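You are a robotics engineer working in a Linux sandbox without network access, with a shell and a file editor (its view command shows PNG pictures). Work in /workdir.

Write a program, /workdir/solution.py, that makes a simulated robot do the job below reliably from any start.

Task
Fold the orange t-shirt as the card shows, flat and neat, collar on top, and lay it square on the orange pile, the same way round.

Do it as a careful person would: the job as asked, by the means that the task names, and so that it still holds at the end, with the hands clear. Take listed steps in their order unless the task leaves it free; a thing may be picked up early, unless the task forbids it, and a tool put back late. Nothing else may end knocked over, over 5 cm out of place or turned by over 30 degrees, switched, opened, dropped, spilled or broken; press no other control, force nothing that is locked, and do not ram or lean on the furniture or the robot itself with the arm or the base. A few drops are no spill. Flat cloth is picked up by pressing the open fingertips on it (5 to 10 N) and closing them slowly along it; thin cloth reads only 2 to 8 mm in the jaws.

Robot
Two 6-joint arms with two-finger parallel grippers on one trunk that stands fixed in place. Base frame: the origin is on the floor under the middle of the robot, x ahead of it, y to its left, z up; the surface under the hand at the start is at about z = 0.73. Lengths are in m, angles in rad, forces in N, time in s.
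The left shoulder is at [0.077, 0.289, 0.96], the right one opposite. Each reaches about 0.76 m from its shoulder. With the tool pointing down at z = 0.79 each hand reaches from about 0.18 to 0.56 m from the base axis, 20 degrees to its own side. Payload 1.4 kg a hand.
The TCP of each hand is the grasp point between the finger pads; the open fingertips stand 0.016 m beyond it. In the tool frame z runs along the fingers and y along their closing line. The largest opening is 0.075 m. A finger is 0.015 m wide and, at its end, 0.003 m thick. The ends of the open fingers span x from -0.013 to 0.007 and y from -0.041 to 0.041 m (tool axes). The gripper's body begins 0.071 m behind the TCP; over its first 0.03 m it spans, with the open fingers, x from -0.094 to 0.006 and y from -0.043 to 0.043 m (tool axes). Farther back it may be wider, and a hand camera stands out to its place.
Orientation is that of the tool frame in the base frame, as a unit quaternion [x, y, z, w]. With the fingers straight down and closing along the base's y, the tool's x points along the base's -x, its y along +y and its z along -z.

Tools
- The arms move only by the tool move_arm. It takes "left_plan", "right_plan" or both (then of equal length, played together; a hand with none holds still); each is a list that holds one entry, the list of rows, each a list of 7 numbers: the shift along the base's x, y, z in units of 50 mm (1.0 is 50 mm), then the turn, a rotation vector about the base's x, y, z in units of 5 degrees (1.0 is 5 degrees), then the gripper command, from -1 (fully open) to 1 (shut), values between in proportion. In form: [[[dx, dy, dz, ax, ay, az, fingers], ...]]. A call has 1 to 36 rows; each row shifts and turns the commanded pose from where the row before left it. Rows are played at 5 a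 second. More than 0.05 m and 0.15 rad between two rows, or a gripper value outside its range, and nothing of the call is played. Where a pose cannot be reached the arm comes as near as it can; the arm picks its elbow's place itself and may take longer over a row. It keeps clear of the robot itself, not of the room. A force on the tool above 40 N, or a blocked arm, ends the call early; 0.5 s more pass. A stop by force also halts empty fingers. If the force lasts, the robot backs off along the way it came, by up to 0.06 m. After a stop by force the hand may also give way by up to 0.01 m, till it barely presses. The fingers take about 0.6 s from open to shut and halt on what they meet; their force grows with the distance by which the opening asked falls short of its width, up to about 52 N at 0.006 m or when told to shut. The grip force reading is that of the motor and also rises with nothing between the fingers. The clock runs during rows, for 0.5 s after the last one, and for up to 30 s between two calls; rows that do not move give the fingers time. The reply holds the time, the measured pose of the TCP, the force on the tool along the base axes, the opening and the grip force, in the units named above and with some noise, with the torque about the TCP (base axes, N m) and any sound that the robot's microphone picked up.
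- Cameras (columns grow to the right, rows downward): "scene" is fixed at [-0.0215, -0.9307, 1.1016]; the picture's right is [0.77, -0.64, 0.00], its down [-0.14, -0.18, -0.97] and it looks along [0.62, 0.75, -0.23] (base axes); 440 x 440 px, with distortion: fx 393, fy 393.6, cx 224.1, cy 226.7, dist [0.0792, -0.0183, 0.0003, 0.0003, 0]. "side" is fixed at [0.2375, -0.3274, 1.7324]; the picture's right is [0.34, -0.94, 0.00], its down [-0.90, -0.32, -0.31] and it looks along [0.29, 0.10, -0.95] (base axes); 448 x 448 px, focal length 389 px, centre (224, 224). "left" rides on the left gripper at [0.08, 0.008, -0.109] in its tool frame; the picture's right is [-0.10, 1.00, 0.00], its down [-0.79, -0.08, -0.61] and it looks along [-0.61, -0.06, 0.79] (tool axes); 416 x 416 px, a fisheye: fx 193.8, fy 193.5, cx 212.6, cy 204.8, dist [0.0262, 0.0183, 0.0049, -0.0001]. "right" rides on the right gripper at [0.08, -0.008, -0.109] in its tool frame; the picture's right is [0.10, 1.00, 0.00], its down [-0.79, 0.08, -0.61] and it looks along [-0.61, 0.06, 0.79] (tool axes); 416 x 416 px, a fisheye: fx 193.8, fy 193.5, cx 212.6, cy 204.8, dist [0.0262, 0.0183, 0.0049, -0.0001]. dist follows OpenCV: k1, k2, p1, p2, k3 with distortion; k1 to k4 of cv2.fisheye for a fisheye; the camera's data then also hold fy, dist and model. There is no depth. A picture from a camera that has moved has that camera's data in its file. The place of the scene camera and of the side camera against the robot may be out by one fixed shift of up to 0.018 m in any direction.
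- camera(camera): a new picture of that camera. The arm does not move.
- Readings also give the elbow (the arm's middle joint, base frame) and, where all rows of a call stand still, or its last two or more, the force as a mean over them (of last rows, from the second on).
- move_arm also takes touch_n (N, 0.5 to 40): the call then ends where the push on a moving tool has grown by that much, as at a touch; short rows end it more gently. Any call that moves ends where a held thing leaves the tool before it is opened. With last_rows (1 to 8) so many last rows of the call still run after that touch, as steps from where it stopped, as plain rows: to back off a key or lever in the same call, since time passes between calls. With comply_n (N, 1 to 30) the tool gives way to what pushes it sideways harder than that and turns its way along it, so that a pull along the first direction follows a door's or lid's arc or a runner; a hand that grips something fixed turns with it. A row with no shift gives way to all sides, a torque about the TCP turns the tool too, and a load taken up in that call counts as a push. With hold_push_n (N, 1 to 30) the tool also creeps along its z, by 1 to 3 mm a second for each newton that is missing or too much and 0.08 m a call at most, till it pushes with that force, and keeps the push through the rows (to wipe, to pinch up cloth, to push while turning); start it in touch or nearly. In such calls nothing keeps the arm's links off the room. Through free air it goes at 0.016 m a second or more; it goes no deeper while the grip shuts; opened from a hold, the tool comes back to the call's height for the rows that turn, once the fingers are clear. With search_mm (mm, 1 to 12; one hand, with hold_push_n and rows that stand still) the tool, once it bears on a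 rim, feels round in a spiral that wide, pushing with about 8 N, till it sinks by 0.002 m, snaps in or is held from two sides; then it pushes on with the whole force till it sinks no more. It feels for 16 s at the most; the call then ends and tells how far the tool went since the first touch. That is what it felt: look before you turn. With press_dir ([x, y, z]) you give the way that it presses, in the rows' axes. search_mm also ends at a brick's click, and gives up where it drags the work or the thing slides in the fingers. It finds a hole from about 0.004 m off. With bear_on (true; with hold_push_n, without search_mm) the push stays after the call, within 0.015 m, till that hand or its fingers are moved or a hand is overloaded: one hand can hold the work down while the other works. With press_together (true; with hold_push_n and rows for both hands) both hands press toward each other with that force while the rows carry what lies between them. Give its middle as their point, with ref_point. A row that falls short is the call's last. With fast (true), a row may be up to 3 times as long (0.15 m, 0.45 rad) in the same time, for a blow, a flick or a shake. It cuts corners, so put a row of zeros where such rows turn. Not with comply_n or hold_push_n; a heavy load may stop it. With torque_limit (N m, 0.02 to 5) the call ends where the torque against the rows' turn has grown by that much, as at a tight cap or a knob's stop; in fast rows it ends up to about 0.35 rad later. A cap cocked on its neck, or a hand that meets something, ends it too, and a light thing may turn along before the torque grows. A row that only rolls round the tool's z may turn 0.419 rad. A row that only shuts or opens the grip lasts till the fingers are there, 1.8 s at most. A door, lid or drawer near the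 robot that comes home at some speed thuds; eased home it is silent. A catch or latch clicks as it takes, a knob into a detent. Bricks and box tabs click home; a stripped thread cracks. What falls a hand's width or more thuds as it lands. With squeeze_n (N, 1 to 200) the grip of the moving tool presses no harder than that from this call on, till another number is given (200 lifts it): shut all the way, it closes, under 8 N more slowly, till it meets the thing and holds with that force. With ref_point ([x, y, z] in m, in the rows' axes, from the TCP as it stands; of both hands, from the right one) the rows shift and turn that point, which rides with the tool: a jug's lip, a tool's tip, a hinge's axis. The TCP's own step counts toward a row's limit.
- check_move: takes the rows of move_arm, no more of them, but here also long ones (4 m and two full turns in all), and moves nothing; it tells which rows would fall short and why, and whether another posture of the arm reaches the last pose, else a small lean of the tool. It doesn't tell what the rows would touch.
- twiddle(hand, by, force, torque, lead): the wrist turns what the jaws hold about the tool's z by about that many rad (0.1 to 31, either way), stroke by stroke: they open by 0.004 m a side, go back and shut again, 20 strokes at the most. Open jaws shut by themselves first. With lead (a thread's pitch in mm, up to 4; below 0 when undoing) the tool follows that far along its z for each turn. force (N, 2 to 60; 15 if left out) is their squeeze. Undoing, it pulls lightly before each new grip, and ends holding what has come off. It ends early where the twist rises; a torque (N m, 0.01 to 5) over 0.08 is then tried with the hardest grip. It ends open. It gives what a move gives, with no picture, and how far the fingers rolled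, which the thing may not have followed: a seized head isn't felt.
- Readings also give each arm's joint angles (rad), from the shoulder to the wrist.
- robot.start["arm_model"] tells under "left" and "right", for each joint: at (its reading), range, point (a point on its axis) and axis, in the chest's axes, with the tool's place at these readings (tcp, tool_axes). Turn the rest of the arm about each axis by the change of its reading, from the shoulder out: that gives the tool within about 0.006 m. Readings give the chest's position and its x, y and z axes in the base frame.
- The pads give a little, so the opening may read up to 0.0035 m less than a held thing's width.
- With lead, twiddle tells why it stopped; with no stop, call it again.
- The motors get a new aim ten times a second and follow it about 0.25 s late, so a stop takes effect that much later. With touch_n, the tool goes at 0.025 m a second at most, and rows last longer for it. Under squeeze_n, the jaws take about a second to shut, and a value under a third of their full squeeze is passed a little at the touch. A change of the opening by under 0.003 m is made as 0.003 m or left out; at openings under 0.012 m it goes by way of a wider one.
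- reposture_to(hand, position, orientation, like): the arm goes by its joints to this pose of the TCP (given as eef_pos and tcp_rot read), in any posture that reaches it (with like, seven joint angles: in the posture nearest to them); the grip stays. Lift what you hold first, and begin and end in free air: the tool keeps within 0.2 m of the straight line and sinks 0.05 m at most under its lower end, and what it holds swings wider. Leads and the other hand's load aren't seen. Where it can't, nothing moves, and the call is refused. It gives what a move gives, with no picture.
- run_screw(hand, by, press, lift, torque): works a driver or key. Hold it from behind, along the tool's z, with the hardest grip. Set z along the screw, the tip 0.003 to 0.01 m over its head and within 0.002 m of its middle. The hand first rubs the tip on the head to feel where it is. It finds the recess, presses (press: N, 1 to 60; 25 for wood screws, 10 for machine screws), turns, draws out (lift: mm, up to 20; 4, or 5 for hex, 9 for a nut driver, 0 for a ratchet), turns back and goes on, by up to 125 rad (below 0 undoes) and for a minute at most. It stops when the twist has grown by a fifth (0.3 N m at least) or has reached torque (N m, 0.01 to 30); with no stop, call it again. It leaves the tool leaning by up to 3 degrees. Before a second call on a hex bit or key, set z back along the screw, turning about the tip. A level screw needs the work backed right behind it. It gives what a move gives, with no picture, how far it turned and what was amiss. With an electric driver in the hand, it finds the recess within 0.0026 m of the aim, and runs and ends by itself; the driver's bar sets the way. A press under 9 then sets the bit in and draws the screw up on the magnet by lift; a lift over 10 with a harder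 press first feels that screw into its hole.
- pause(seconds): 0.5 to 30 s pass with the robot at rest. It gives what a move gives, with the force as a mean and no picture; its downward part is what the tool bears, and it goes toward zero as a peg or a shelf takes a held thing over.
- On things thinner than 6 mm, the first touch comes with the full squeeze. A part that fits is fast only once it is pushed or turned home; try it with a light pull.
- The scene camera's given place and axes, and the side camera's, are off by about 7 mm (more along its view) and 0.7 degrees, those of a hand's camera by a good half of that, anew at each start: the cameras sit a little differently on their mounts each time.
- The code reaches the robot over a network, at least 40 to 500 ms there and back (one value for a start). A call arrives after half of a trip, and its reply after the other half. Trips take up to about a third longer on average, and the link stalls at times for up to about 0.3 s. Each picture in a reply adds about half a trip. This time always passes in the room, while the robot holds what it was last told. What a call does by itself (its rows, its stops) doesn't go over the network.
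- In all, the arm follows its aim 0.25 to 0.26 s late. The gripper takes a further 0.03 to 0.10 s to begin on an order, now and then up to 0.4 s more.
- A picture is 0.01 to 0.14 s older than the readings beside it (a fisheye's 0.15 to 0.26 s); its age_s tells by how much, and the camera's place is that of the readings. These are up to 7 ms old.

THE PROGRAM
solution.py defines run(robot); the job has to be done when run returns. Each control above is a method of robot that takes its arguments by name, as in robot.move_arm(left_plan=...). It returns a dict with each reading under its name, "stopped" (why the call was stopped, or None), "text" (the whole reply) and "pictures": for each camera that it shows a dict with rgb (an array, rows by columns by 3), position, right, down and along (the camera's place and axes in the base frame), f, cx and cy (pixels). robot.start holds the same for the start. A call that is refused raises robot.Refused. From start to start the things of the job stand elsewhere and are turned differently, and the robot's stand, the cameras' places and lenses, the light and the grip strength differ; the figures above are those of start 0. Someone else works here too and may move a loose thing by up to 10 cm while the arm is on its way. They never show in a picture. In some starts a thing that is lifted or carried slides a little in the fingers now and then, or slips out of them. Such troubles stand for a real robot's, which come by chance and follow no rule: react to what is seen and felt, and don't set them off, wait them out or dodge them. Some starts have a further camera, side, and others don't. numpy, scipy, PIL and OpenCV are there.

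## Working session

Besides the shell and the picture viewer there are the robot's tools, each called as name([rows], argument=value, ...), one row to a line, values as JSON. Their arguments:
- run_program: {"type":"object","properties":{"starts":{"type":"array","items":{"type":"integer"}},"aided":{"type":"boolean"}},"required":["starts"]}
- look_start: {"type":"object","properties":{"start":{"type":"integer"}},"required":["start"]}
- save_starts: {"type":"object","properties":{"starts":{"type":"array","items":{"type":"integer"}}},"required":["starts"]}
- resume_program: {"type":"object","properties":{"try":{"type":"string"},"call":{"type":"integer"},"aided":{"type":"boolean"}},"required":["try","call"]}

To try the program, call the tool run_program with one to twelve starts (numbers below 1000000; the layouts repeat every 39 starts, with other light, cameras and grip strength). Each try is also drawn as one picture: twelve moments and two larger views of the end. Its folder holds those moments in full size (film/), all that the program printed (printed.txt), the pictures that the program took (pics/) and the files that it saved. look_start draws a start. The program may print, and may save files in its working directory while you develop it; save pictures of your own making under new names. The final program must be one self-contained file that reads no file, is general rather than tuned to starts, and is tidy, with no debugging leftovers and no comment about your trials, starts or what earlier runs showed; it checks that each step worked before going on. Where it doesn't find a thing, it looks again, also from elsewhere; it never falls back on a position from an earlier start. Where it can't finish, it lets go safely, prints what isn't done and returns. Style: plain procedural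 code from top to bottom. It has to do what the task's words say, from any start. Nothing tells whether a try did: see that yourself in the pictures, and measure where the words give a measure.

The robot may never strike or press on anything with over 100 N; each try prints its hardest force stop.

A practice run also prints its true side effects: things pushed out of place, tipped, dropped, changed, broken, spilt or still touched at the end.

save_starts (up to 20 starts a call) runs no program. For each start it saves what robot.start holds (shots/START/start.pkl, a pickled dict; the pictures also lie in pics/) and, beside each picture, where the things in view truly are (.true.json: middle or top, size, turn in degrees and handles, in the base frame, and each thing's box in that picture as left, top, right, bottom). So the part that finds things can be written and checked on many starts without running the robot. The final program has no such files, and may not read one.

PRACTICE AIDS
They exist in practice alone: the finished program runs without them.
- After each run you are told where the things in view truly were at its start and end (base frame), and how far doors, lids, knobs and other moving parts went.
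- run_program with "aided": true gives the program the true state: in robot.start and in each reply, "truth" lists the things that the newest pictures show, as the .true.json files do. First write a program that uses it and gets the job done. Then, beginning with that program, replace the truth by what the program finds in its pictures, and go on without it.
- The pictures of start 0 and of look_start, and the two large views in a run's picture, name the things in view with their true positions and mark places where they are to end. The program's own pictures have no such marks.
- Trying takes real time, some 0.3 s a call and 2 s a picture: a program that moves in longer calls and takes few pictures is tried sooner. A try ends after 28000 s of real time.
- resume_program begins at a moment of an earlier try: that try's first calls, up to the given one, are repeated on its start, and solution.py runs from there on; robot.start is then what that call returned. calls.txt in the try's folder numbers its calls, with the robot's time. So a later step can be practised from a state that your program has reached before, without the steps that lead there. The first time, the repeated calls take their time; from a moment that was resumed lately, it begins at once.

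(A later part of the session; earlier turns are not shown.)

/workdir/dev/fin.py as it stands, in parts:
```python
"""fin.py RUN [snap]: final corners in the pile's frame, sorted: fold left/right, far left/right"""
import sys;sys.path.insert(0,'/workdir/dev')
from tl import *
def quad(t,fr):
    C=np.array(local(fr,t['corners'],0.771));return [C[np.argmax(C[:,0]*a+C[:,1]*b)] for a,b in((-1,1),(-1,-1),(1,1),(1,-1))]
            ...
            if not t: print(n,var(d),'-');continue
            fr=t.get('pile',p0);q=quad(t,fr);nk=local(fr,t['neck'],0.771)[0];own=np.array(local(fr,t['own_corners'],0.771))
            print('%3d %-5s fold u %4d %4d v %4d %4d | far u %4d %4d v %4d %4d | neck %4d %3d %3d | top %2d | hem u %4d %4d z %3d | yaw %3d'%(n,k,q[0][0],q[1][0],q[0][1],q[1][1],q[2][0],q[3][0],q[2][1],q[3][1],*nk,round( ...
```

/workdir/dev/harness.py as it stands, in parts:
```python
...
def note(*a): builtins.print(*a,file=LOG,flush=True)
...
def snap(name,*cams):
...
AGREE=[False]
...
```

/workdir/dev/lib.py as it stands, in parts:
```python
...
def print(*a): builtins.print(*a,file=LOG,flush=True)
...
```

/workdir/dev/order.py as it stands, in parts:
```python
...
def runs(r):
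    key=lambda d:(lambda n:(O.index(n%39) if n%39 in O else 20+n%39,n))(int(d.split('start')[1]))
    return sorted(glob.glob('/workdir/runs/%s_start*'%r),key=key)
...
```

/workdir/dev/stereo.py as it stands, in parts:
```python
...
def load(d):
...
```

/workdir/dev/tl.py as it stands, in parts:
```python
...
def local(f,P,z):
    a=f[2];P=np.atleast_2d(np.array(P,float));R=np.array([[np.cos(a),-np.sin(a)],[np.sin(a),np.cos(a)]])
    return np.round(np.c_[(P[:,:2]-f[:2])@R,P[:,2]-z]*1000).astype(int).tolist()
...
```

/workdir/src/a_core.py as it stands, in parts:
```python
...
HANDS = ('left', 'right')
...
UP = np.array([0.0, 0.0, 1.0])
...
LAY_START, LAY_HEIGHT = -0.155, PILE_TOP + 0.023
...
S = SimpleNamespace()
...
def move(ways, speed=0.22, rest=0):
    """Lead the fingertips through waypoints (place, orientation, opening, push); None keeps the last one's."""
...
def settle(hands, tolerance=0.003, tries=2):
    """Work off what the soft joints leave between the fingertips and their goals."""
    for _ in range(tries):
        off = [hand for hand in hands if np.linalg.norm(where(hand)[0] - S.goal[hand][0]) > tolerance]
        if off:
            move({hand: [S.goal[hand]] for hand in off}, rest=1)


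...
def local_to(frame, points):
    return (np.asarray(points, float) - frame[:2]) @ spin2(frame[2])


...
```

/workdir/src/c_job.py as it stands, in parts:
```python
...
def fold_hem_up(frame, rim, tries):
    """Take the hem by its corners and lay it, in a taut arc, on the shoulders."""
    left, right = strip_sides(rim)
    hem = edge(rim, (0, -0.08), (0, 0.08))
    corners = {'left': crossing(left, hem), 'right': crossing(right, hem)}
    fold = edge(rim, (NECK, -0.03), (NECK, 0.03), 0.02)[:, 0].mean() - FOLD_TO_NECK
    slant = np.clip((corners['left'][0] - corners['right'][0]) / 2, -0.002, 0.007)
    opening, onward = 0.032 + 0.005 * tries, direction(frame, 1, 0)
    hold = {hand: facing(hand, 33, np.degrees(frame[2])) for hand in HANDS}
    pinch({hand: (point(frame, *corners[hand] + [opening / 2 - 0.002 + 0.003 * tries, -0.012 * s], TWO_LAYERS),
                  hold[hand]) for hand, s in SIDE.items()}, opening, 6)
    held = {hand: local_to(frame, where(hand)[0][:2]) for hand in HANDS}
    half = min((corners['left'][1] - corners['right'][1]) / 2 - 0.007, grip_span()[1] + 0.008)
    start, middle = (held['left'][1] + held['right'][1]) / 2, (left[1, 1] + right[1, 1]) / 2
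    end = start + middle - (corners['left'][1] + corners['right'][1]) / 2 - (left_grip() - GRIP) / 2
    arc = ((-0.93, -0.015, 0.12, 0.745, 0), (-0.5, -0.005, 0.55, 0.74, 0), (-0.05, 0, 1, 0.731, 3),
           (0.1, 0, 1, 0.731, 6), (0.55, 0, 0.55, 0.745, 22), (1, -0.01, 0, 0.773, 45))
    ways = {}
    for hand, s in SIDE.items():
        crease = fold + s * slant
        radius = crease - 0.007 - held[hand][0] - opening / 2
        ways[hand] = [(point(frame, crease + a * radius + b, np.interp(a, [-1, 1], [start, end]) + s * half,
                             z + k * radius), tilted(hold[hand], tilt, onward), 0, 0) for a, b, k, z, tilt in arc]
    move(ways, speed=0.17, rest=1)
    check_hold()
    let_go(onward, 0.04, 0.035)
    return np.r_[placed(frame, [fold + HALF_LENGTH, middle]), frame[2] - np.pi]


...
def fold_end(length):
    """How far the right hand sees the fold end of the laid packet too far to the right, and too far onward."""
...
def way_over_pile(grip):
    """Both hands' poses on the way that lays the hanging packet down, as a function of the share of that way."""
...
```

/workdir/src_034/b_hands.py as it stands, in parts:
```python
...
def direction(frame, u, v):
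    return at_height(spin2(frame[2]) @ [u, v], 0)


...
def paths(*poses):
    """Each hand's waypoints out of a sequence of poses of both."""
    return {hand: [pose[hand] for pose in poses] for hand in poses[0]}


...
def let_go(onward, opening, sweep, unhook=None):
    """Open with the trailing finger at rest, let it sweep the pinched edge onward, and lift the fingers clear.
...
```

View /tmp/b.png

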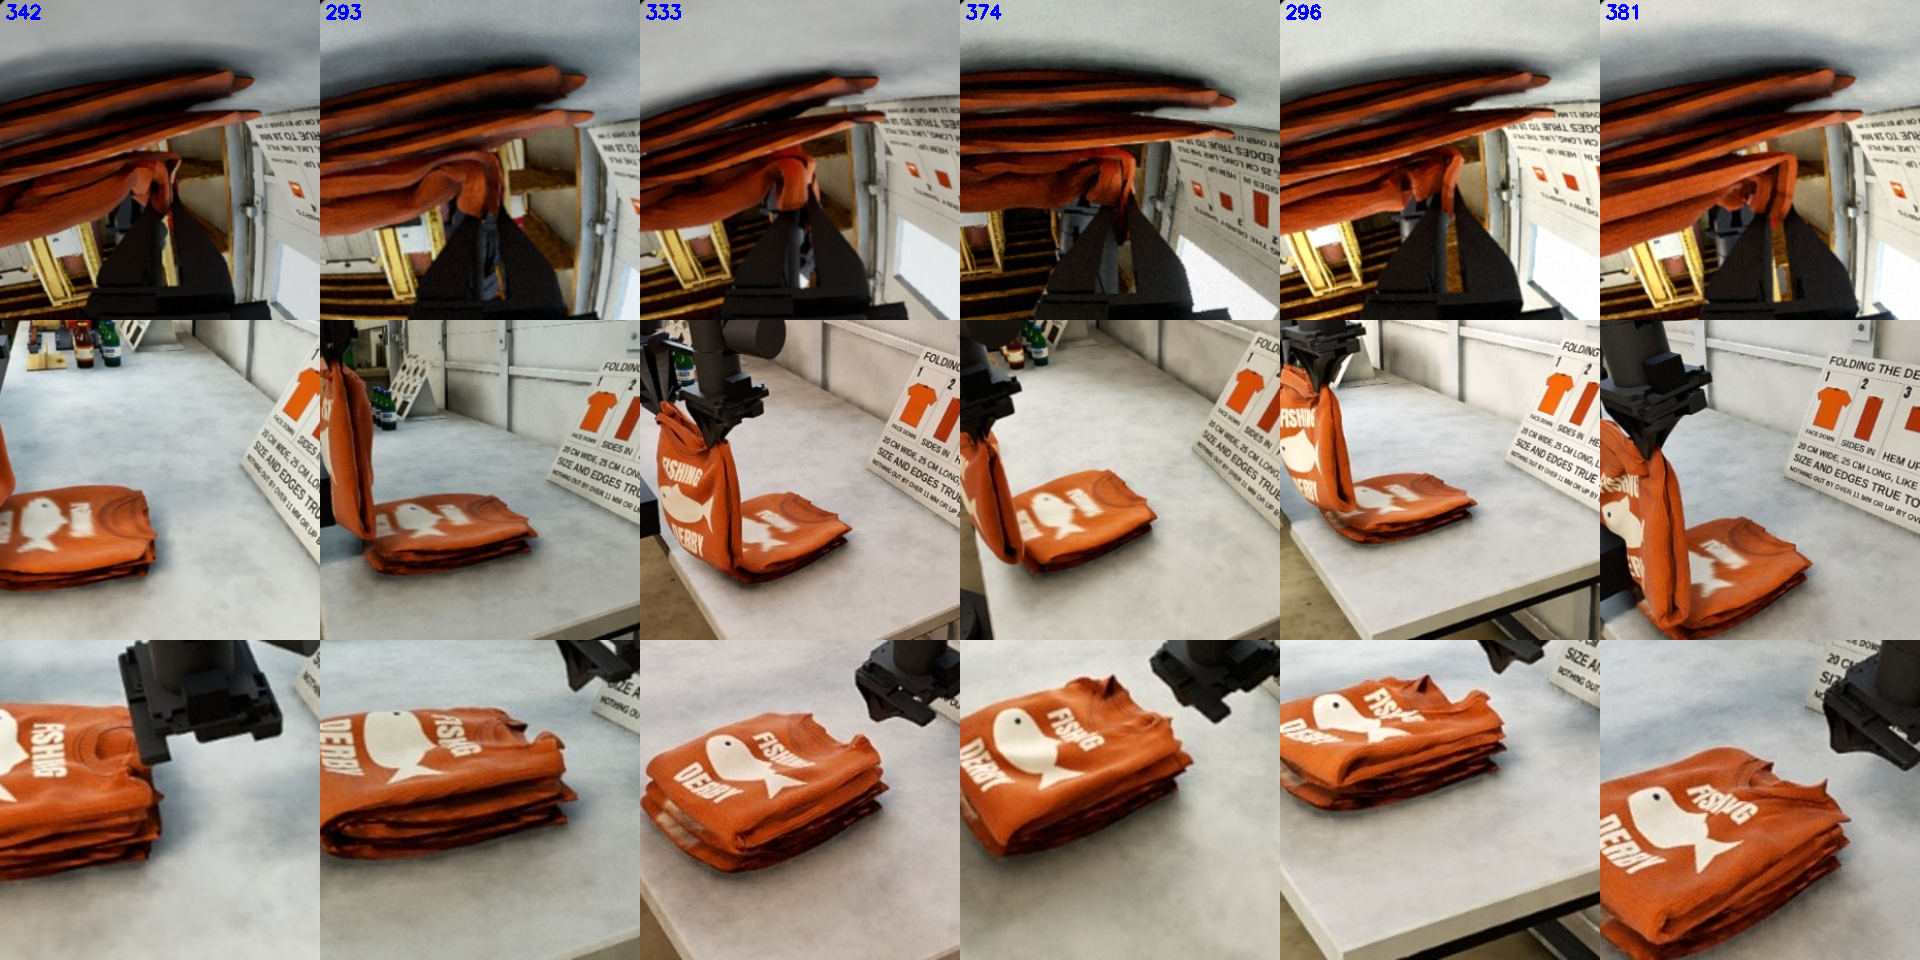

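```bash
cd /workdir && cat > dev/hang.py <<'E'
import sys;sys.path.insert(0,'/workdir/dev')
from fin import *
R=[]
for run in sys.argv[1:]:
  for d in order.runs(run):
    n=int(d.split('start')[1]);T=load(d)
    if 'end2' not in T: continue
    fr=T['end2']['pile'];mid=sorted(k for k in T if k.startswith('mid'))[-1]
    t=T['carry'+mid[3:]];q=quad(T['end2'],fr);own=np.array(local(fr,t['own_corners'],0.771));C=np.array(local(fr,t['corners'],0.771));C=C[np.argsort(-C[:,1])]
    s=lambda x:str(np.array(x).tolist()).replace(' ','')
    R.append((q[0][0]-q[1][0],'%d L%2d %s fold %4d %4d far %4d %4d | cen %s own %s corners %s minx %.3f'%(n,n%39,s(np.round(fr*[1e3,1e3,57.3]).astype(int)),q[0][0],q[1][0],q[2][0],q[3][0],s(local(fr,t['centre'],0.771)[0]),s(own[2:]),s(C),np.array(t['corners'])[:,0].min())))
for r in sorted(R): print(*r)
E
python3 dev/hang.py 028 034; grep -B1 -A12 "PINCH turn_over" runs/028_start342/log.txt | grep "t=" | cut -c1-220
```

```text
-9 335 L23 [361,-455,8] fold -126 -117 far  105  100 | cen [-156,3,129] own [[-181,60,145],[-147,-37,164]] corners [[-179,89,123],[-122,89,36],[-171,-92,73],[-137,-101,42]] minx 0.171
-6 273 L 0 [347,-417,0] fold -127 -121 far  104   96 | cen [-156,-13,126] own [[-173,51,150],[-145,-49,156]] corners [[-167,95,216],[-114,66,35],[-167,-100,115],[-132,-115,37]] minx 0.180
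-6 380 L29 [312,-366,-8] fold -115 -109 far   92  101 | cen [-130,-10,131] own [[-146,51,161],[-130,-51,164]] corners [[-146,97,213],[-107,82,36],[-141,-104,165],[-88,-110,40]] minx 0.158
-4 281 L 8 [397,-347,15] fold -133 -129 far   90   98 | cen [-156,-10,126] own [[-173,56,150],[-146,-46,170]] corners [[-155,95,222],[-142,93,215],[-166,-116,56],[-137,-118,34]] minx 0.223
-4 292 L19 [348,-402,-1] fold -120 -116 far  106   99 | cen [-158,-10,129] own [[-170,44,144],[-150,-48,157]] corners [[-173,95,205],[-129,82,116],[-164,-106,148],[-121,-108,42]] minx 0.177
-3 296 L23 [363,-455,6] fold -122 -119 far   91   97 | cen [-158,-2,134] own [[-178,53,172],[-150,-46,174]] corners [[-176,96,211],[-114,79,48],[-173,-98,89],[-131,-102,50]] minx 0.178
0 302 L29 [312,-366,-8] fold -129 -129 far   96   90 | cen [-132,-14,128] own [[-151,43,150],[-131,-50,137]] corners [[-157,82,210],[-115,76,50],[-110,-125,44],[-132,-127,52]] minx 0.164
1 283 L10 [389,-445,21] fold -123 -124 far   95   91 | cen [-168,4,126] own [[-182,68,160],[-165,-36,169]] corners [[-181,96,160],[-126,86,46],[-192,-98,60],[-165,-105,29]] minx 0.186
1 289 L16 [371,-429,-1] fold -119 -120 far   93  106 | cen [-160,-12,124] own [[-178,52,134],[-153,-61,171]] corners [[-154,109,212],[-162,109,209],[-177,-116,93],[-149,-132,42]] minx 0.192
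3 301 L28 [390,-431,13] fold -117 -120 far   94  102 | cen [-161,-2,129] own [[-181,61,157],[-154,-52,167]] corners [[-142,101,212],[-168,90,204],[-165,-96,139],[-130,-99,40]] minx 0.206
5 382 L31 [333,-404,-12] fold -122 -127 far   99   95 | cen [-143,-3,132] own [[-156,49,167],[-139,-48,165]] corners [[-153,106,219],[-107,91,46],[-152,-106,130],[-120,-111,41]] minx 0.162
7 341 L29 [312,-366,-8] fold -123 -130 far   91   98 | cen [-129,-11,117] own [[-137,34,127],[-131,-45,146]] corners [[-146,94,195],[-89,79,43],[-143,-127,37],[-120,-128,28]] minx 0.153
8 276 L 3 [374,-257,-5] fold -123 -131 far   96   90 | cen [-152,-1,134] own [[-165,53,164],[-145,-30,172]] corners [[-171,103,210],[-123,89,45],[-174,-97,212],[-132,-110,49]] minx 0.192
8 285 L12 [317,-372,1] fold -115 -123 far   97   87 | cen [-137,-1,127] own [[-152,56,150],[-134,-47,165]] corners [[-146,100,209],[-112,96,105],[-151,-101,132],[-110,-108,41]] minx 0.168
11 284 L11 [449,-318,12] fold -106 -117 far  117  105 | cen [-154,5,136] own [[-162,70,173],[-154,-50,171]] corners [[-131,104,214],[-155,101,217],[-142,-92,52],[-173,-92,54]] minx 0.276
11 381 L30 [302,-434,-1] fold -115 -126 far   98  100 | cen [-127,-5,130] own [[-136,49,168],[-119,-40,140]] corners [[-135,101,217],[-86,85,44],[-159,-106,42],[-120,-110,85]] minx 0.141
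15 274 L 1 [351,-454,21] fold -114 -129 far   89   95 | cen [-164,5,129] own [[-179,66,166],[-151,-31,173]] corners [[-167,91,68],[-125,75,47],[-134,-76,28],[-173,-85,174]] minx 0.162
16 294 L21 [355,-461,12] fold -102 -118 far  109  101 | cen [-163,7,139] own [[-175,69,185],[-152,-36,170]] corners [[-138,106,224],[-182,97,106],[-146,-85,165],[-181,-86,85]] minx 0.157
20 304 L31 [334,-405,-12] fold -119 -139 far  103   74 | cen [-152,-2,117] own [[-165,43,136],[-135,-36,129]] corners [[-162,106,218],[-134,102,49],[-126,-104,30],[-160,-105,161]] minx 0.156
20 374 L23 [362,-454,10] fold  -98 -118 far  108  102 | cen [-159,-1,132] own [[-172,57,168],[-151,-41,158]] corners [[-160,99,206],[-112,82,47],[-177,-98,101],[-142,-106,43]] minx 0.187
29 333 L21 [356,-462,13] fold  -94 -123 far   98   94 | cen [-161,-8,136] own [[-180,50,143],[-148,-37,171]] corners [[-153,103,213],[-143,103,213],[-185,-106,54],[-154,-114,59]] minx 0.184
30 293 L20 [325,-406,-2] fold -100 -130 far   93   97 | cen [-143,1,132] own [[-158,58,168],[-141,-44,173]] corners [[-155,102,208],[-99,85,52],[-180,-72,220],[-124,-102,28]] minx 0.143
33 342 L30 [302,-434,-1] fold  -93 -126 far  108   95 | cen [-125,-14,128] own [[-140,51,151],[-122,-65,160]] corners [[-124,94,217],[-79,66,38],[-137,-122,53],[-114,-123,47]] minx 0.163
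  t=220.2 w=1732 l [ 0.3194 -0.0027  0.7585] err[ 1 -1  1] F[ 0  0 -2] w0.0075 g29 r [ 0.3555 -0.1311  0.7576] err[ 1  0 -2] F[ 0  0 -3] w0.0075 g25 
  t=227.2 w=1839 l [ 0.1791 -0.3555  0.9953] err[ 1  3 -6] F[-1  9 -3] w0.0075 g28 r [ 0.1699 -0.4921  0.9913] err[-2  3 -6] F[-1  4 -3] w0.0075 g24 
  t=229.4 w=1867 l [ 0.1788 -0.3673  0.9941] err[ 1 -1 -5] F[ 2 -8  2] w0.0075 g28 r [ 0.1716 -0.5026  0.9922] err[ 0  1 -3] F[ 0  4 -3] w0.0075 g24 
  t=230.4 w=1880 l [ 0.1788 -0.3672  0.9934] err[ 1 -1 -6] F[ 2 -6  0] w0.0075 g29 
  t=235.0 w=1961 l [ 0.3634 -0.3827  0.8066] err[-5 -8 13] F[-5 10  2] w0.0075 g29 r [ 0.3554 -0.5083  0.7947] err[-4  3  1] F[-2  0  4] w0.0075 g25 
```

```bash
cd /workdir && cp -r src src_035 && python3 - <<'E'
p='src/c_job.py';s=open(p).read()
s=s.replace("slant = np.clip((corners['left'][0] - corners['right'][0]) / 2, -0.002, 0.007)","slant = 0.004 + np.clip((corners['left'][0] - corners['right'][0]) / 4, -0.004, 0.004)")
open(p,'w').write(s)
E
cat > dev/v3.py <<'E'
AGREE[0]=True
VARS=['base','steep','lower','back','fast','mix']
def lay_packet(grip):
    way=way_over_pile(grip);onward=direction(S.pile,1,0);k=[459,449,450,452,443,446,458,460,430,441,429,440].index(START) if not DRY else 0
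    seq=(VARS[k%6:]+VARS[:k%6]) if k<6 else (VARS[::-1][k%6:]+VARS[::-1][:k%6])
    u0=local_to(S.pile,way(0)['right'][0][:2])[0]
    for i,name in enumerate(seq):
        def w(t,higher=0.0):
            p=way(t,higher);out={}
            for h,(tip,R,a,b) in p.items():
                du=dz=0;u=local_to(S.pile,tip[:2])[0];T=[0,0.13,0.27,0.66,0.88,1]
                if name=='steep':
                    s0=max(u0,-0.147);std=u-(u0-LAY_START)*(1-t)
                    du=np.interp(t,T,[s0,s0+0.005,std-0.005,std,std,std])-u;dz=np.interp(t,T,[0,-0.006,-0.005,0,0,0])
                if h=='left' and name=='lower': dz=np.interp(t,T,[-0.01,-0.01,-0.01,0,0,0])
                if h=='left' and name=='back': du=np.interp(t,T,[-0.015,-0.015,-0.015,-0.008,0,0])
                if h=='left' and name=='mix': du=np.interp(t,T,[-0.008,-0.008,-0.008,-0.004,0,0]);dz=np.interp(t,T,[-0.005,-0.005,-0.005,0,0,0])
                out[h]=tip+du*onward+dz*UP,R,a,b
            return out
        move(paths(w(0,0.03)),speed=0.08,rest=6);settle(HANDS,0.004,1)
        if i==0: snap('hang','scene')
        move(paths(*map(w,(0,0.13,0.27,0.66,0.88,1) if name=='steep' else (0,0.27,0.66,0.88,1))),speed=0.24 if name in('fast','mix') else 0.12,rest=3)
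        note('LAY',i,name,'%.4f %.4f'%fold_end(grip.length))
        if i<5: move(paths(*map(way,(0.88,0.66,0.27,0)),way(0,0.03)),speed=0.12)
    let_go(onward,0.05,grip.pleat-0.01)
@wrap
def _stroke_collar(old,*a):
    snap('end0','scene');old(*a)
@wrap
def _overhang(old):
    snap('end2','scene');return old()
E
bash dev/build.sh v3.py && python3 dev/mock.py 30 21 29 2>&1 | tail -40
```

```text
  call 116 turn_over_onto_pile GAP 0.005 rail upper t=296
  call 117 turn_over_onto_pile GAP 0.000 rail upper t=300
  call 118 turn_over_onto_pile GAP 0.004 rail upper t=302
  call 119 turn_over_onto_pile GAP 0.001 rail upper t=303
  time 360 calls 129
start 21 [ 0.224 -0.1    0.   ] [ 0.358  -0.487   0.0349]
  call 32 turn_collar_away right to [ 0.661  -0.0592  0.736 ] room 0.018 camz 0.765 camx 0.445
  pile -> [ 0.357  -0.4751  0.1484] shift 0.012 turn 6.5
  pile -> [ 0.3563 -0.4617  0.2558] shift 0.025 turn 12.7
  call 67 turn_round left to [0.6539 0.067  0.74  ] room 0.033 camz 0.746 camx 0.644
  call 68 turn_round left to [0.3426 0.0012 0.74  ] room 0.021 camz 0.756 camx 0.280
  call 114 turn_over_onto_pile GAP -0.013 rail upper t=274
  call 115 turn_over_onto_pile GAP -0.010 rail upper t=281
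  call 116 turn_over_onto_pile GAP -0.002 rail upper t=283
  call 117 turn_over_onto_pile GAP -0.011 rail upper t=284
  call 118 turn_over_onto_pile GAP -0.008 rail upper t=289
  call 119 turn_over_onto_pile GAP 0.003 rail upper t=293
  call 120 turn_over_onto_pile GAP -0.002 rail upper t=295
  call 121 turn_over_onto_pile GAP -0.013 rail upper t=296
  call 122 turn_over_onto_pile GAP -0.008 rail upper t=301
  call 123 turn_over_onto_pile GAP -0.010 rail upper t=305
  call 124 turn_over_onto_pile GAP -0.004 rail upper t=307
  call 125 turn_over_onto_pile GAP -0.009 rail upper t=309
  call 126 turn_over_onto_pile GAP -0.008 rail upper t=313
  call 127 turn_over_onto_pile GAP -0.023 rail upper t=317
  call 128 turn_over_onto_pile GAP -0.018 rail upper t=320
  call 129 turn_over_onto_pile GAP -0.027 rail upper t=321
  call 130 turn_over_onto_pile GAP -0.008 rail upper t=325
  call 131 turn_over_onto_pile GAP -0.009 rail upper t=329
  call 132 turn_over_onto_pile GAP -0.003 rail upper t=332
  call 133 turn_over_onto_pile GAP -0.012 rail upper t=333
  call 134 turn_over_onto_pile GAP -0.008 rail upper t=336
  call 135 turn_over_onto_pile GAP -0.017 rail upper t=340
  call 136 turn_over_onto_pile GAP -0.011 rail upper t=343
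  call 137 turn_over_onto_pile GAP -0.017 rail upper t=344
  call 138 turn_over_onto_pile left to [ 0.4659 -0.3209  0.854 ] room 0.018 camz 0.756 camx 0.330
  time 401 calls 147
start 29 [0.174 0.    0.   ] [ 0.312  -0.366  -0.1396]
  call 32 turn_collar_away right to [ 0.661  -0.0489  0.736 ] room 0.017 camz 0.765 camx 0.440
  time 357 calls 129
```

run_program(starts=[459,449,450,452,443,446,458,460,430,441,429,440], aided=true)

```text
start 459: the program ran to its end; ended at 362 s after 201 calls; force stops 0; side effects: none; picture: runs/036_start459/film.png
truly, at the start (base frame, m): orange t-shirt middle [0.434, -0.05, 0.732], its own corners (two of the hem, then the upper outer ends) [[0.174, 0.132, 0.732], [0.174, -0.232, 0.733], [0.561, -0.325, 0.733], [0.561, 0.224, 0.733]], the middle of its top edge [0.658, -0.05, 0.732], 100% lying open; folded orange t-shirt middle [0.302, -0.434, 0.761], turned -91.0 degrees; folded orange t-shirt middle [0.299, -0.433, 0.74], turned -94.0 degrees; small brown beer bottle middle [0.38, 0.503, 0.8], turned -10.0 degrees
truly, at the end (base frame, m): orange t-shirt middle [0.281, -0.441, 0.782], its own corners (two of the hem, then the upper outer ends) [[0.398, -0.385, 0.782], [0.394, -0.45, 0.779], [0.3, -0.388, 0.79], [0.289, -0.461, 0.783]], the middle of its top edge [0.4, -0.447, 0.782], 27% lying open; folded orange t-shirt middle [0.303, -0.435, 0.761], turned -91.0 degrees; folded orange t-shirt middle [0.3, -0.433, 0.74], turned -94.0 degrees; small brown beer bottle middle [0.38, 0.503, 0.8], turned -10.0 degrees; small green beer bottle middle [0.467, 0.503, 0.8], turned 60.0 degrees; small brown beer bottle middle [0.38, 0.589, 0.8], turned -50.0 degrees; small green beer bottle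 middle [0.467, 0.589, 0.8], turned 20.0 degrees

start 449: the program ran to its end; ended at 349 s after 204 calls; force stops 0; side effects: none; picture: runs/036_start449/film.png
truly, at the start (base frame, m): orange t-shirt middle [0.434, 0.0, 0.732], its own corners (two of the hem, then the upper outer ends) [[0.174, 0.182, 0.732], [0.174, -0.182, 0.733], [0.561, -0.275, 0.733], [0.561, 0.274, 0.733]], the middle of its top edge [0.658, 0.0, 0.732], 100% lying open; folded orange t-shirt middle [0.325, -0.406, 0.761], turned -92.0 degrees; folded orange t-shirt middle [0.322, -0.404, 0.74], turned -95.0 degrees; small brown beer bottle middle [0.38, 0.553, 0.8], turned -10.0 degrees; small green beer bottle middle [0.467, 0.553, 0.8], turned 60.0 degrees
truly, at the end (base frame, m): orange t-shirt middle [0.302, -0.408, 0.781], its own corners (two of the hem, then the upper outer ends) [[0.41, -0.388, 0.781], [0.401, -0.429, 0.779], [0.314, -0.359, 0.785], [0.326, -0.448, 0.781]], the middle of its top edge [0.425, -0.412, 0.775], 27% lying open; folded orange t-shirt middle [0.329, -0.406, 0.761], turned -92.0 degrees; folded orange t-shirt middle [0.325, -0.405, 0.74], turned -94.0 degrees; small brown beer bottle middle [0.38, 0.553, 0.8], turned -10.0 degrees; small green beer bottle middle [0.467, 0.553, 0.8], turned 60.0 degrees; folding card middle [0.714, -0.432, 0.863], turned -90.0 degrees

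start 450: the program ran to its end; ended at 409 s after 220 calls; force stops 0; side effects: none; picture: runs/036_start450/film.png
truly, at the start (base frame, m): orange t-shirt middle [0.484, -0.1, 0.732], its own corners (two of the hem, then the upper outer ends) [[0.224, 0.082, 0.732], [0.224, -0.282, 0.733], [0.611, -0.375, 0.733], [0.611, 0.174, 0.733]], the middle of its top edge [0.708, -0.1, 0.732], 100% lying open; folded orange t-shirt middle [0.358, -0.487, 0.761], turned -88.0 degrees; folded orange t-shirt middle [0.356, -0.483, 0.74], turned -90.0 degrees; small brown beer bottle middle [0.43, 0.453, 0.8], turned -10.0 degrees; small green beer bottle middle [0.517, 0.453, 0.8], turned 60.0 degrees
truly, at the end (base frame, m): orange t-shirt middle [0.344, -0.472, 0.782], its own corners (two of the hem, then the upper outer ends) [[0.444, -0.404, 0.784], [0.453, -0.446, 0.779], [0.325, -0.429, 0.786], [0.378, -0.503, 0.781]], the middle of its top edge [0.456, -0.423, 0.784], 26% lying open; folded orange t-shirt middle [0.359, -0.46, 0.761], turned -73.0 degrees; folded orange t-shirt middle [0.358, -0.451, 0.74], turned -76.0 degrees; small brown beer bottle middle [0.43, 0.453, 0.8], turned -10.0 degrees; small green beer bottle middle [0.517, 0.453, 0.8], turned 60.0 degrees; small brown beer bottle middle [0.43, 0.539, 0.8], turned -50.0 degrees; caddy floor middle [0.31, 0.535, 0.759], turned -90.0 degrees; small green beer bottle middle [0.517, 0.539, 0.8], turned 20.0 degrees; folding card middle [0.769, -0.51, 0.863], turned -90.0 degrees

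start 452: the program ran to its end; ended at 410 s after 232 calls; force stops 0; side effects: none; picture: runs/036_start452/film.png
truly, at the start (base frame, m): orange t-shirt middle [0.484, -0.1, 0.732], its own corners (two of the hem, then the upper outer ends) [[0.224, 0.082, 0.732], [0.224, -0.282, 0.733], [0.611, -0.375, 0.733], [0.611, 0.174, 0.733]], the middle of its top edge [0.708, -0.1, 0.732], 100% lying open; folded orange t-shirt middle [0.367, -0.486, 0.761], turned -98.0 degrees; folded orange t-shirt middle [0.364, -0.489, 0.74], turned -100.0 degrees; small brown beer bottle middle [0.43, 0.453, 0.8], turned -10.0 degrees; small green beer bottle middle [0.517, 0.453, 0.8], turned 60.0 degrees
truly, at the end (base frame, m): orange t-shirt middle [0.355, -0.451, 0.781], its own corners (two of the hem, then the upper outer ends) [[0.47, -0.415, 0.784], [0.475, -0.463, 0.782], [0.373, -0.397, 0.787], [0.39, -0.495, 0.781]], the middle of its top edge [0.462, -0.421, 0.782], 27% lying open; folded orange t-shirt middle [0.363, -0.456, 0.761], turned -83.0 degrees; folded orange t-shirt middle [0.363, -0.448, 0.74], turned -86.0 degrees; small brown beer bottle middle [0.43, 0.453, 0.8], turned -10.0 degrees; small green beer bottle middle [0.517, 0.453, 0.8], turned 60.0 degrees; small brown beer bottle middle [0.43, 0.539, 0.8], turned -50.0 degrees; caddy floor middle [0.31, 0.535, 0.759], turned -90.0 degrees; small green beer bottle middle [0.517, 0.539, 0.8], turned 20.0 degrees; folding card middle [0.768, -0.531, 0.863], turned -93.0 degrees

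start 443: the program ran to its end; ended at 390 s after 222 calls; force stops 0; side effects: none; picture: runs/036_start443/film.png
truly, at the start (base frame, m): orange t-shirt middle [0.434, 0.0, 0.732], its own corners (two of the hem, then the upper outer ends) [[0.174, 0.182, 0.732], [0.174, -0.182, 0.733], [0.561, -0.275, 0.733], [0.561, 0.274, 0.733]], the middle of its top edge [0.658, 0.0, 0.732], 100% lying open; folded orange t-shirt middle [0.33, -0.386, 0.761], turned -75.0 degrees; folded orange t-shirt middle [0.329, -0.377, 0.74], turned -77.0 degrees
truly, at the end (base frame, m): orange t-shirt middle [0.315, -0.398, 0.781], its own corners (two of the hem, then the upper outer ends) [[0.395, -0.331, 0.781], [0.419, -0.394, 0.782], [0.305, -0.348, 0.786], [0.347, -0.422, 0.776]], the middle of its top edge [0.443, -0.368, 0.773], 28% lying open; folded orange t-shirt middle [0.335, -0.386, 0.761], turned -75.0 degrees; folded orange t-shirt middle [0.333, -0.377, 0.74], turned -77.0 degrees; small brown beer bottle middle [0.38, 0.553, 0.8], turned -10.0 degrees; small green beer bottle middle [0.467, 0.553, 0.8], turned 60.0 degrees; folding card middle [0.716, -0.42, 0.863], turned -90.0 degrees

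start 446: the program ran to its end; ended at 344 s after 202 calls; force stops 0; side effects: none; picture: runs/036_start446/film.png
truly, at the start (base frame, m): orange t-shirt middle [0.434, -0.05, 0.732], its own corners (two of the hem, then the upper outer ends) [[0.174, 0.132, 0.732], [0.174, -0.232, 0.733], [0.561, -0.325, 0.733], [0.561, 0.224, 0.733]], the middle of its top edge [0.658, -0.05, 0.732], 100% lying open; folded orange t-shirt middle [0.316, -0.436, 0.761], turned -91.0 degrees; folded orange t-shirt middle [0.313, -0.433, 0.74], turned -93.0 degrees; small brown beer bottle middle [0.38, 0.503, 0.8], turned -10.0 degrees
truly, at the end (base frame, m): orange t-shirt middle [0.296, -0.439, 0.781], its own corners (two of the hem, then the upper outer ends) [[0.415, -0.391, 0.782], [0.404, -0.459, 0.778], [0.31, -0.387, 0.792], [0.322, -0.478, 0.781]], the middle of its top edge [0.41, -0.437, 0.78], 26% lying open; folded orange t-shirt middle [0.322, -0.437, 0.761], turned -90.0 degrees; folded orange t-shirt middle [0.319, -0.434, 0.74], turned -92.0 degrees; small brown beer bottle middle [0.38, 0.503, 0.8], turned -10.0 degrees; small green beer bottle middle [0.467, 0.503, 0.8], turned 60.0 degrees; small brown beer bottle middle [0.38, 0.589, 0.8], turned -50.0 degrees; folding card middle [0.724, -0.475, 0.863], turned -88.0 degrees; small green beer bottle middle [0.467, 0.589, 0.8], turned 20.0 degrees

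start 458: the program ran to its end; ended at 378 s after 199 calls; force stops 0; side effects: none; picture: runs/036_start458/film.png
truly, at the start (base frame, m): orange t-shirt middle [0.434, 0.0, 0.732], its own corners (two of the hem, then the upper outer ends) [[0.174, 0.182, 0.732], [0.174, -0.182, 0.733], [0.561, -0.275, 0.733], [0.561, 0.274, 0.733]], the middle of its top edge [0.658, 0.0, 0.732], 100% lying open; folded orange t-shirt middle [0.312, -0.366, 0.761], turned -98.0 degrees; folded orange t-shirt middle [0.31, -0.369, 0.74], turned -100.0 degrees; small brown beer bottle middle [0.38, 0.553, 0.8], turned -10.0 degrees; small green beer bottle middle [0.467, 0.553, 0.8], turned 60.0 degrees
truly, at the end (base frame, m): orange t-shirt middle [0.299, -0.367, 0.782], its own corners (two of the hem, then the upper outer ends) [[0.387, -0.362, 0.78], [0.395, -0.397, 0.779], [0.343, -0.32, 0.785], [0.307, -0.409, 0.781]], the middle of its top edge [0.415, -0.387, 0.773], 28% lying open; folded orange t-shirt middle [0.314, -0.366, 0.761], turned -97.0 degrees; folded orange t-shirt middle [0.311, -0.369, 0.74], turned -100.0 degrees

start 460: the program ran to its end; ended at 353 s after 205 calls; force stops 0; side effects: none; picture: runs/036_start460/film.png
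truly, at the start (base frame, m): orange t-shirt middle [0.434, 0.0, 0.732], its own corners (two of the hem, then the upper outer ends) [[0.174, 0.182, 0.732], [0.174, -0.182, 0.733], [0.561, -0.275, 0.733], [0.561, 0.274, 0.733]], the middle of its top edge [0.658, 0.0, 0.732], 100% lying open; folded orange t-shirt middle [0.33, -0.404, 0.761], turned -103.0 degrees; folded orange t-shirt middle [0.329, -0.404, 0.74], turned -106.0 degrees; small brown beer bottle middle [0.38, 0.553, 0.8], turned -10.0 degrees; small green beer bottle middle [0.467, 0.553, 0.8], turned 60.0 degrees
truly, at the end (base frame, m): orange t-shirt middle [0.327, -0.403, 0.781], its own corners (two of the hem, then the upper outer ends) [[0.431, -0.399, 0.784], [0.403, -0.464, 0.775], [0.39, -0.366, 0.787], [0.338, -0.453, 0.781]], the middle of its top edge [0.45, -0.435, 0.778], 28% lying open; folded orange t-shirt middle [0.339, -0.408, 0.761], turned -101.0 degrees; folded orange t-shirt middle [0.336, -0.409, 0.74], turned -103.0 degrees; small green beer bottle middle [0.467, 0.553, 0.8], turned 60.0 degrees; folding card middle [0.734, -0.43, 0.863], turned -90.0 degrees

start 430: the program ran to its end; ended at 409 s after 214 calls; force stops 0; side effects: none; picture: runs/036_start430/film.png
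truly, at the start (base frame, m): orange t-shirt middle [0.434, -0.05, 0.732], its own corners (two of the hem, then the upper outer ends) [[0.174, 0.132, 0.732], [0.174, -0.232, 0.733], [0.561, -0.325, 0.733], [0.561, 0.224, 0.733]], the middle of its top edge [0.658, -0.05, 0.732], 100% lying open; folded orange t-shirt middle [0.351, -0.454, 0.761], turned -69.0 degrees; folded orange t-shirt middle [0.349, -0.448, 0.74], turned -71.0 degrees; small brown beer bottle middle [0.38, 0.503, 0.8], turned -10.0 degrees
truly, at the end (base frame, m): orange t-shirt middle [0.326, -0.467, 0.781], its own corners (two of the hem, then the upper outer ends) [[0.414, -0.394, 0.782], [0.405, -0.506, 0.784], [0.334, -0.403, 0.786], [0.375, -0.485, 0.784]], the middle of its top edge [0.442, -0.413, 0.774], 27% lying open; folded orange t-shirt middle [0.352, -0.453, 0.761], turned -68.0 degrees; folded orange t-shirt middle [0.349, -0.447, 0.74], turned -71.0 degrees; small brown beer bottle middle [0.38, 0.503, 0.8], turned -10.0 degrees; small green beer bottle middle [0.467, 0.503, 0.8], turned 60.0 degrees; folding card middle [0.703, -0.483, 0.863], turned -91.0 degrees; small brown beer bottle middle [0.38, 0.589, 0.8], turned -50.0 degrees; small green beer bottle middle [0.467, 0.589, 0.8], turned 20.0 degrees

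start 441: the program ran to its end; ended at 390 s after 199 calls; force stops 0; side effects: none; picture: runs/036_start441/film.png
truly, at the start (base frame, m): orange t-shirt middle [0.434, 0.0, 0.732], its own corners (two of the hem, then the upper outer ends) [[0.174, 0.182, 0.732], [0.174, -0.182, 0.733], [0.561, -0.275, 0.733], [0.561, 0.274, 0.733]], the middle of its top edge [0.658, 0.0, 0.732], 100% lying open; folded orange t-shirt middle [0.317, -0.372, 0.761], turned -89.0 degrees; folded orange t-shirt middle [0.314, -0.369, 0.74], turned -91.0 degrees; small brown beer bottle middle [0.38, 0.553, 0.8], turned -10.0 degrees; small green beer bottle middle [0.467, 0.553, 0.8], turned 60.0 degrees
truly, at the end (base frame, m): orange t-shirt middle [0.294, -0.373, 0.781], its own corners (two of the hem, then the upper outer ends) [[0.405, -0.334, 0.781], [0.374, -0.448, 0.783], [0.311, -0.324, 0.785], [0.317, -0.411, 0.777]], the middle of its top edge [0.418, -0.369, 0.777], 28% lying open; folded orange t-shirt middle [0.318, -0.372, 0.761], turned -88.0 degrees; folded orange t-shirt middle [0.315, -0.368, 0.74], turned -91.0 degrees; small brown beer bottle middle [0.38, 0.553, 0.8], turned -10.0 degrees; small green beer bottle middle [0.467, 0.553, 0.8], turned 60.0 degrees; folding card middle [0.721, -0.423, 0.863], turned -93.0 degrees

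start 429: the program ran to its end; ended at 383 s after 201 calls; force stops 0; side effects: none; picture: runs/036_start429/film.png
truly, at the start (base frame, m): orange t-shirt middle [0.484, -0.05, 0.732], its own corners (two of the hem, then the upper outer ends) [[0.224, 0.132, 0.732], [0.224, -0.232, 0.733], [0.611, -0.325, 0.733], [0.611, 0.224, 0.733]], the middle of its top edge [0.708, -0.05, 0.732], 100% lying open; folded orange t-shirt middle [0.345, -0.417, 0.761], turned -88.0 degrees; folded orange t-shirt middle [0.342, -0.413, 0.74], turned -91.0 degrees; small brown beer bottle middle [0.43, 0.503, 0.8], turned -10.0 degrees
truly, at the end (base frame, m): orange t-shirt middle [0.328, -0.427, 0.781], its own corners (two of the hem, then the upper outer ends) [[0.425, -0.376, 0.781], [0.432, -0.439, 0.786], [0.365, -0.364, 0.785], [0.354, -0.465, 0.782]], the middle of its top edge [0.443, -0.399, 0.776], 27% lying open; folded orange t-shirt middle [0.353, -0.419, 0.761], turned -87.0 degrees; folded orange t-shirt middle [0.351, -0.414, 0.74], turned -90.0 degrees; small brown beer bottle middle [0.43, 0.503, 0.8], turned -10.0 degrees; small green beer bottle middle [0.517, 0.503, 0.8], turned 60.0 degrees; small brown beer bottle middle [0.43, 0.589, 0.8], turned -50.0 degrees; caddy floor middle [0.31, 0.585, 0.759], turned -90.0 degrees

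start 440: the program ran to its end; ended at 362 s after 203 calls; force stops 0; side effects: none; picture: runs/036_start440/film.png
truly, at the start (base frame, m): orange t-shirt middle [0.484, 0.1, 0.732], its own corners (two of the hem, then the upper outer ends) [[0.224, 0.282, 0.732], [0.224, -0.082, 0.733], [0.611, -0.175, 0.733], [0.611, 0.374, 0.733]], the middle of its top edge [0.708, 0.1, 0.732], 100% lying open; folded orange t-shirt middle [0.449, -0.318, 0.761], turned -78.0 degrees; folded orange t-shirt middle [0.448, -0.309, 0.74], turned -81.0 degrees; small brown beer bottle middle [0.43, 0.653, 0.8], turned -10.0 degrees
truly, at the end (base frame, m): orange t-shirt middle [0.439, -0.323, 0.781], its own corners (two of the hem, then the upper outer ends) [[0.537, -0.279, 0.782], [0.554, -0.332, 0.783], [0.454, -0.259, 0.785], [0.481, -0.361, 0.781]], the middle of its top edge [0.559, -0.29, 0.786], 28% lying open; folded orange t-shirt middle [0.449, -0.318, 0.761], turned -78.0 degrees; folded orange t-shirt middle [0.448, -0.309, 0.74], turned -81.0 degrees; folding card middle [0.765, -0.323, 0.863], turned -89.0 degrees
```

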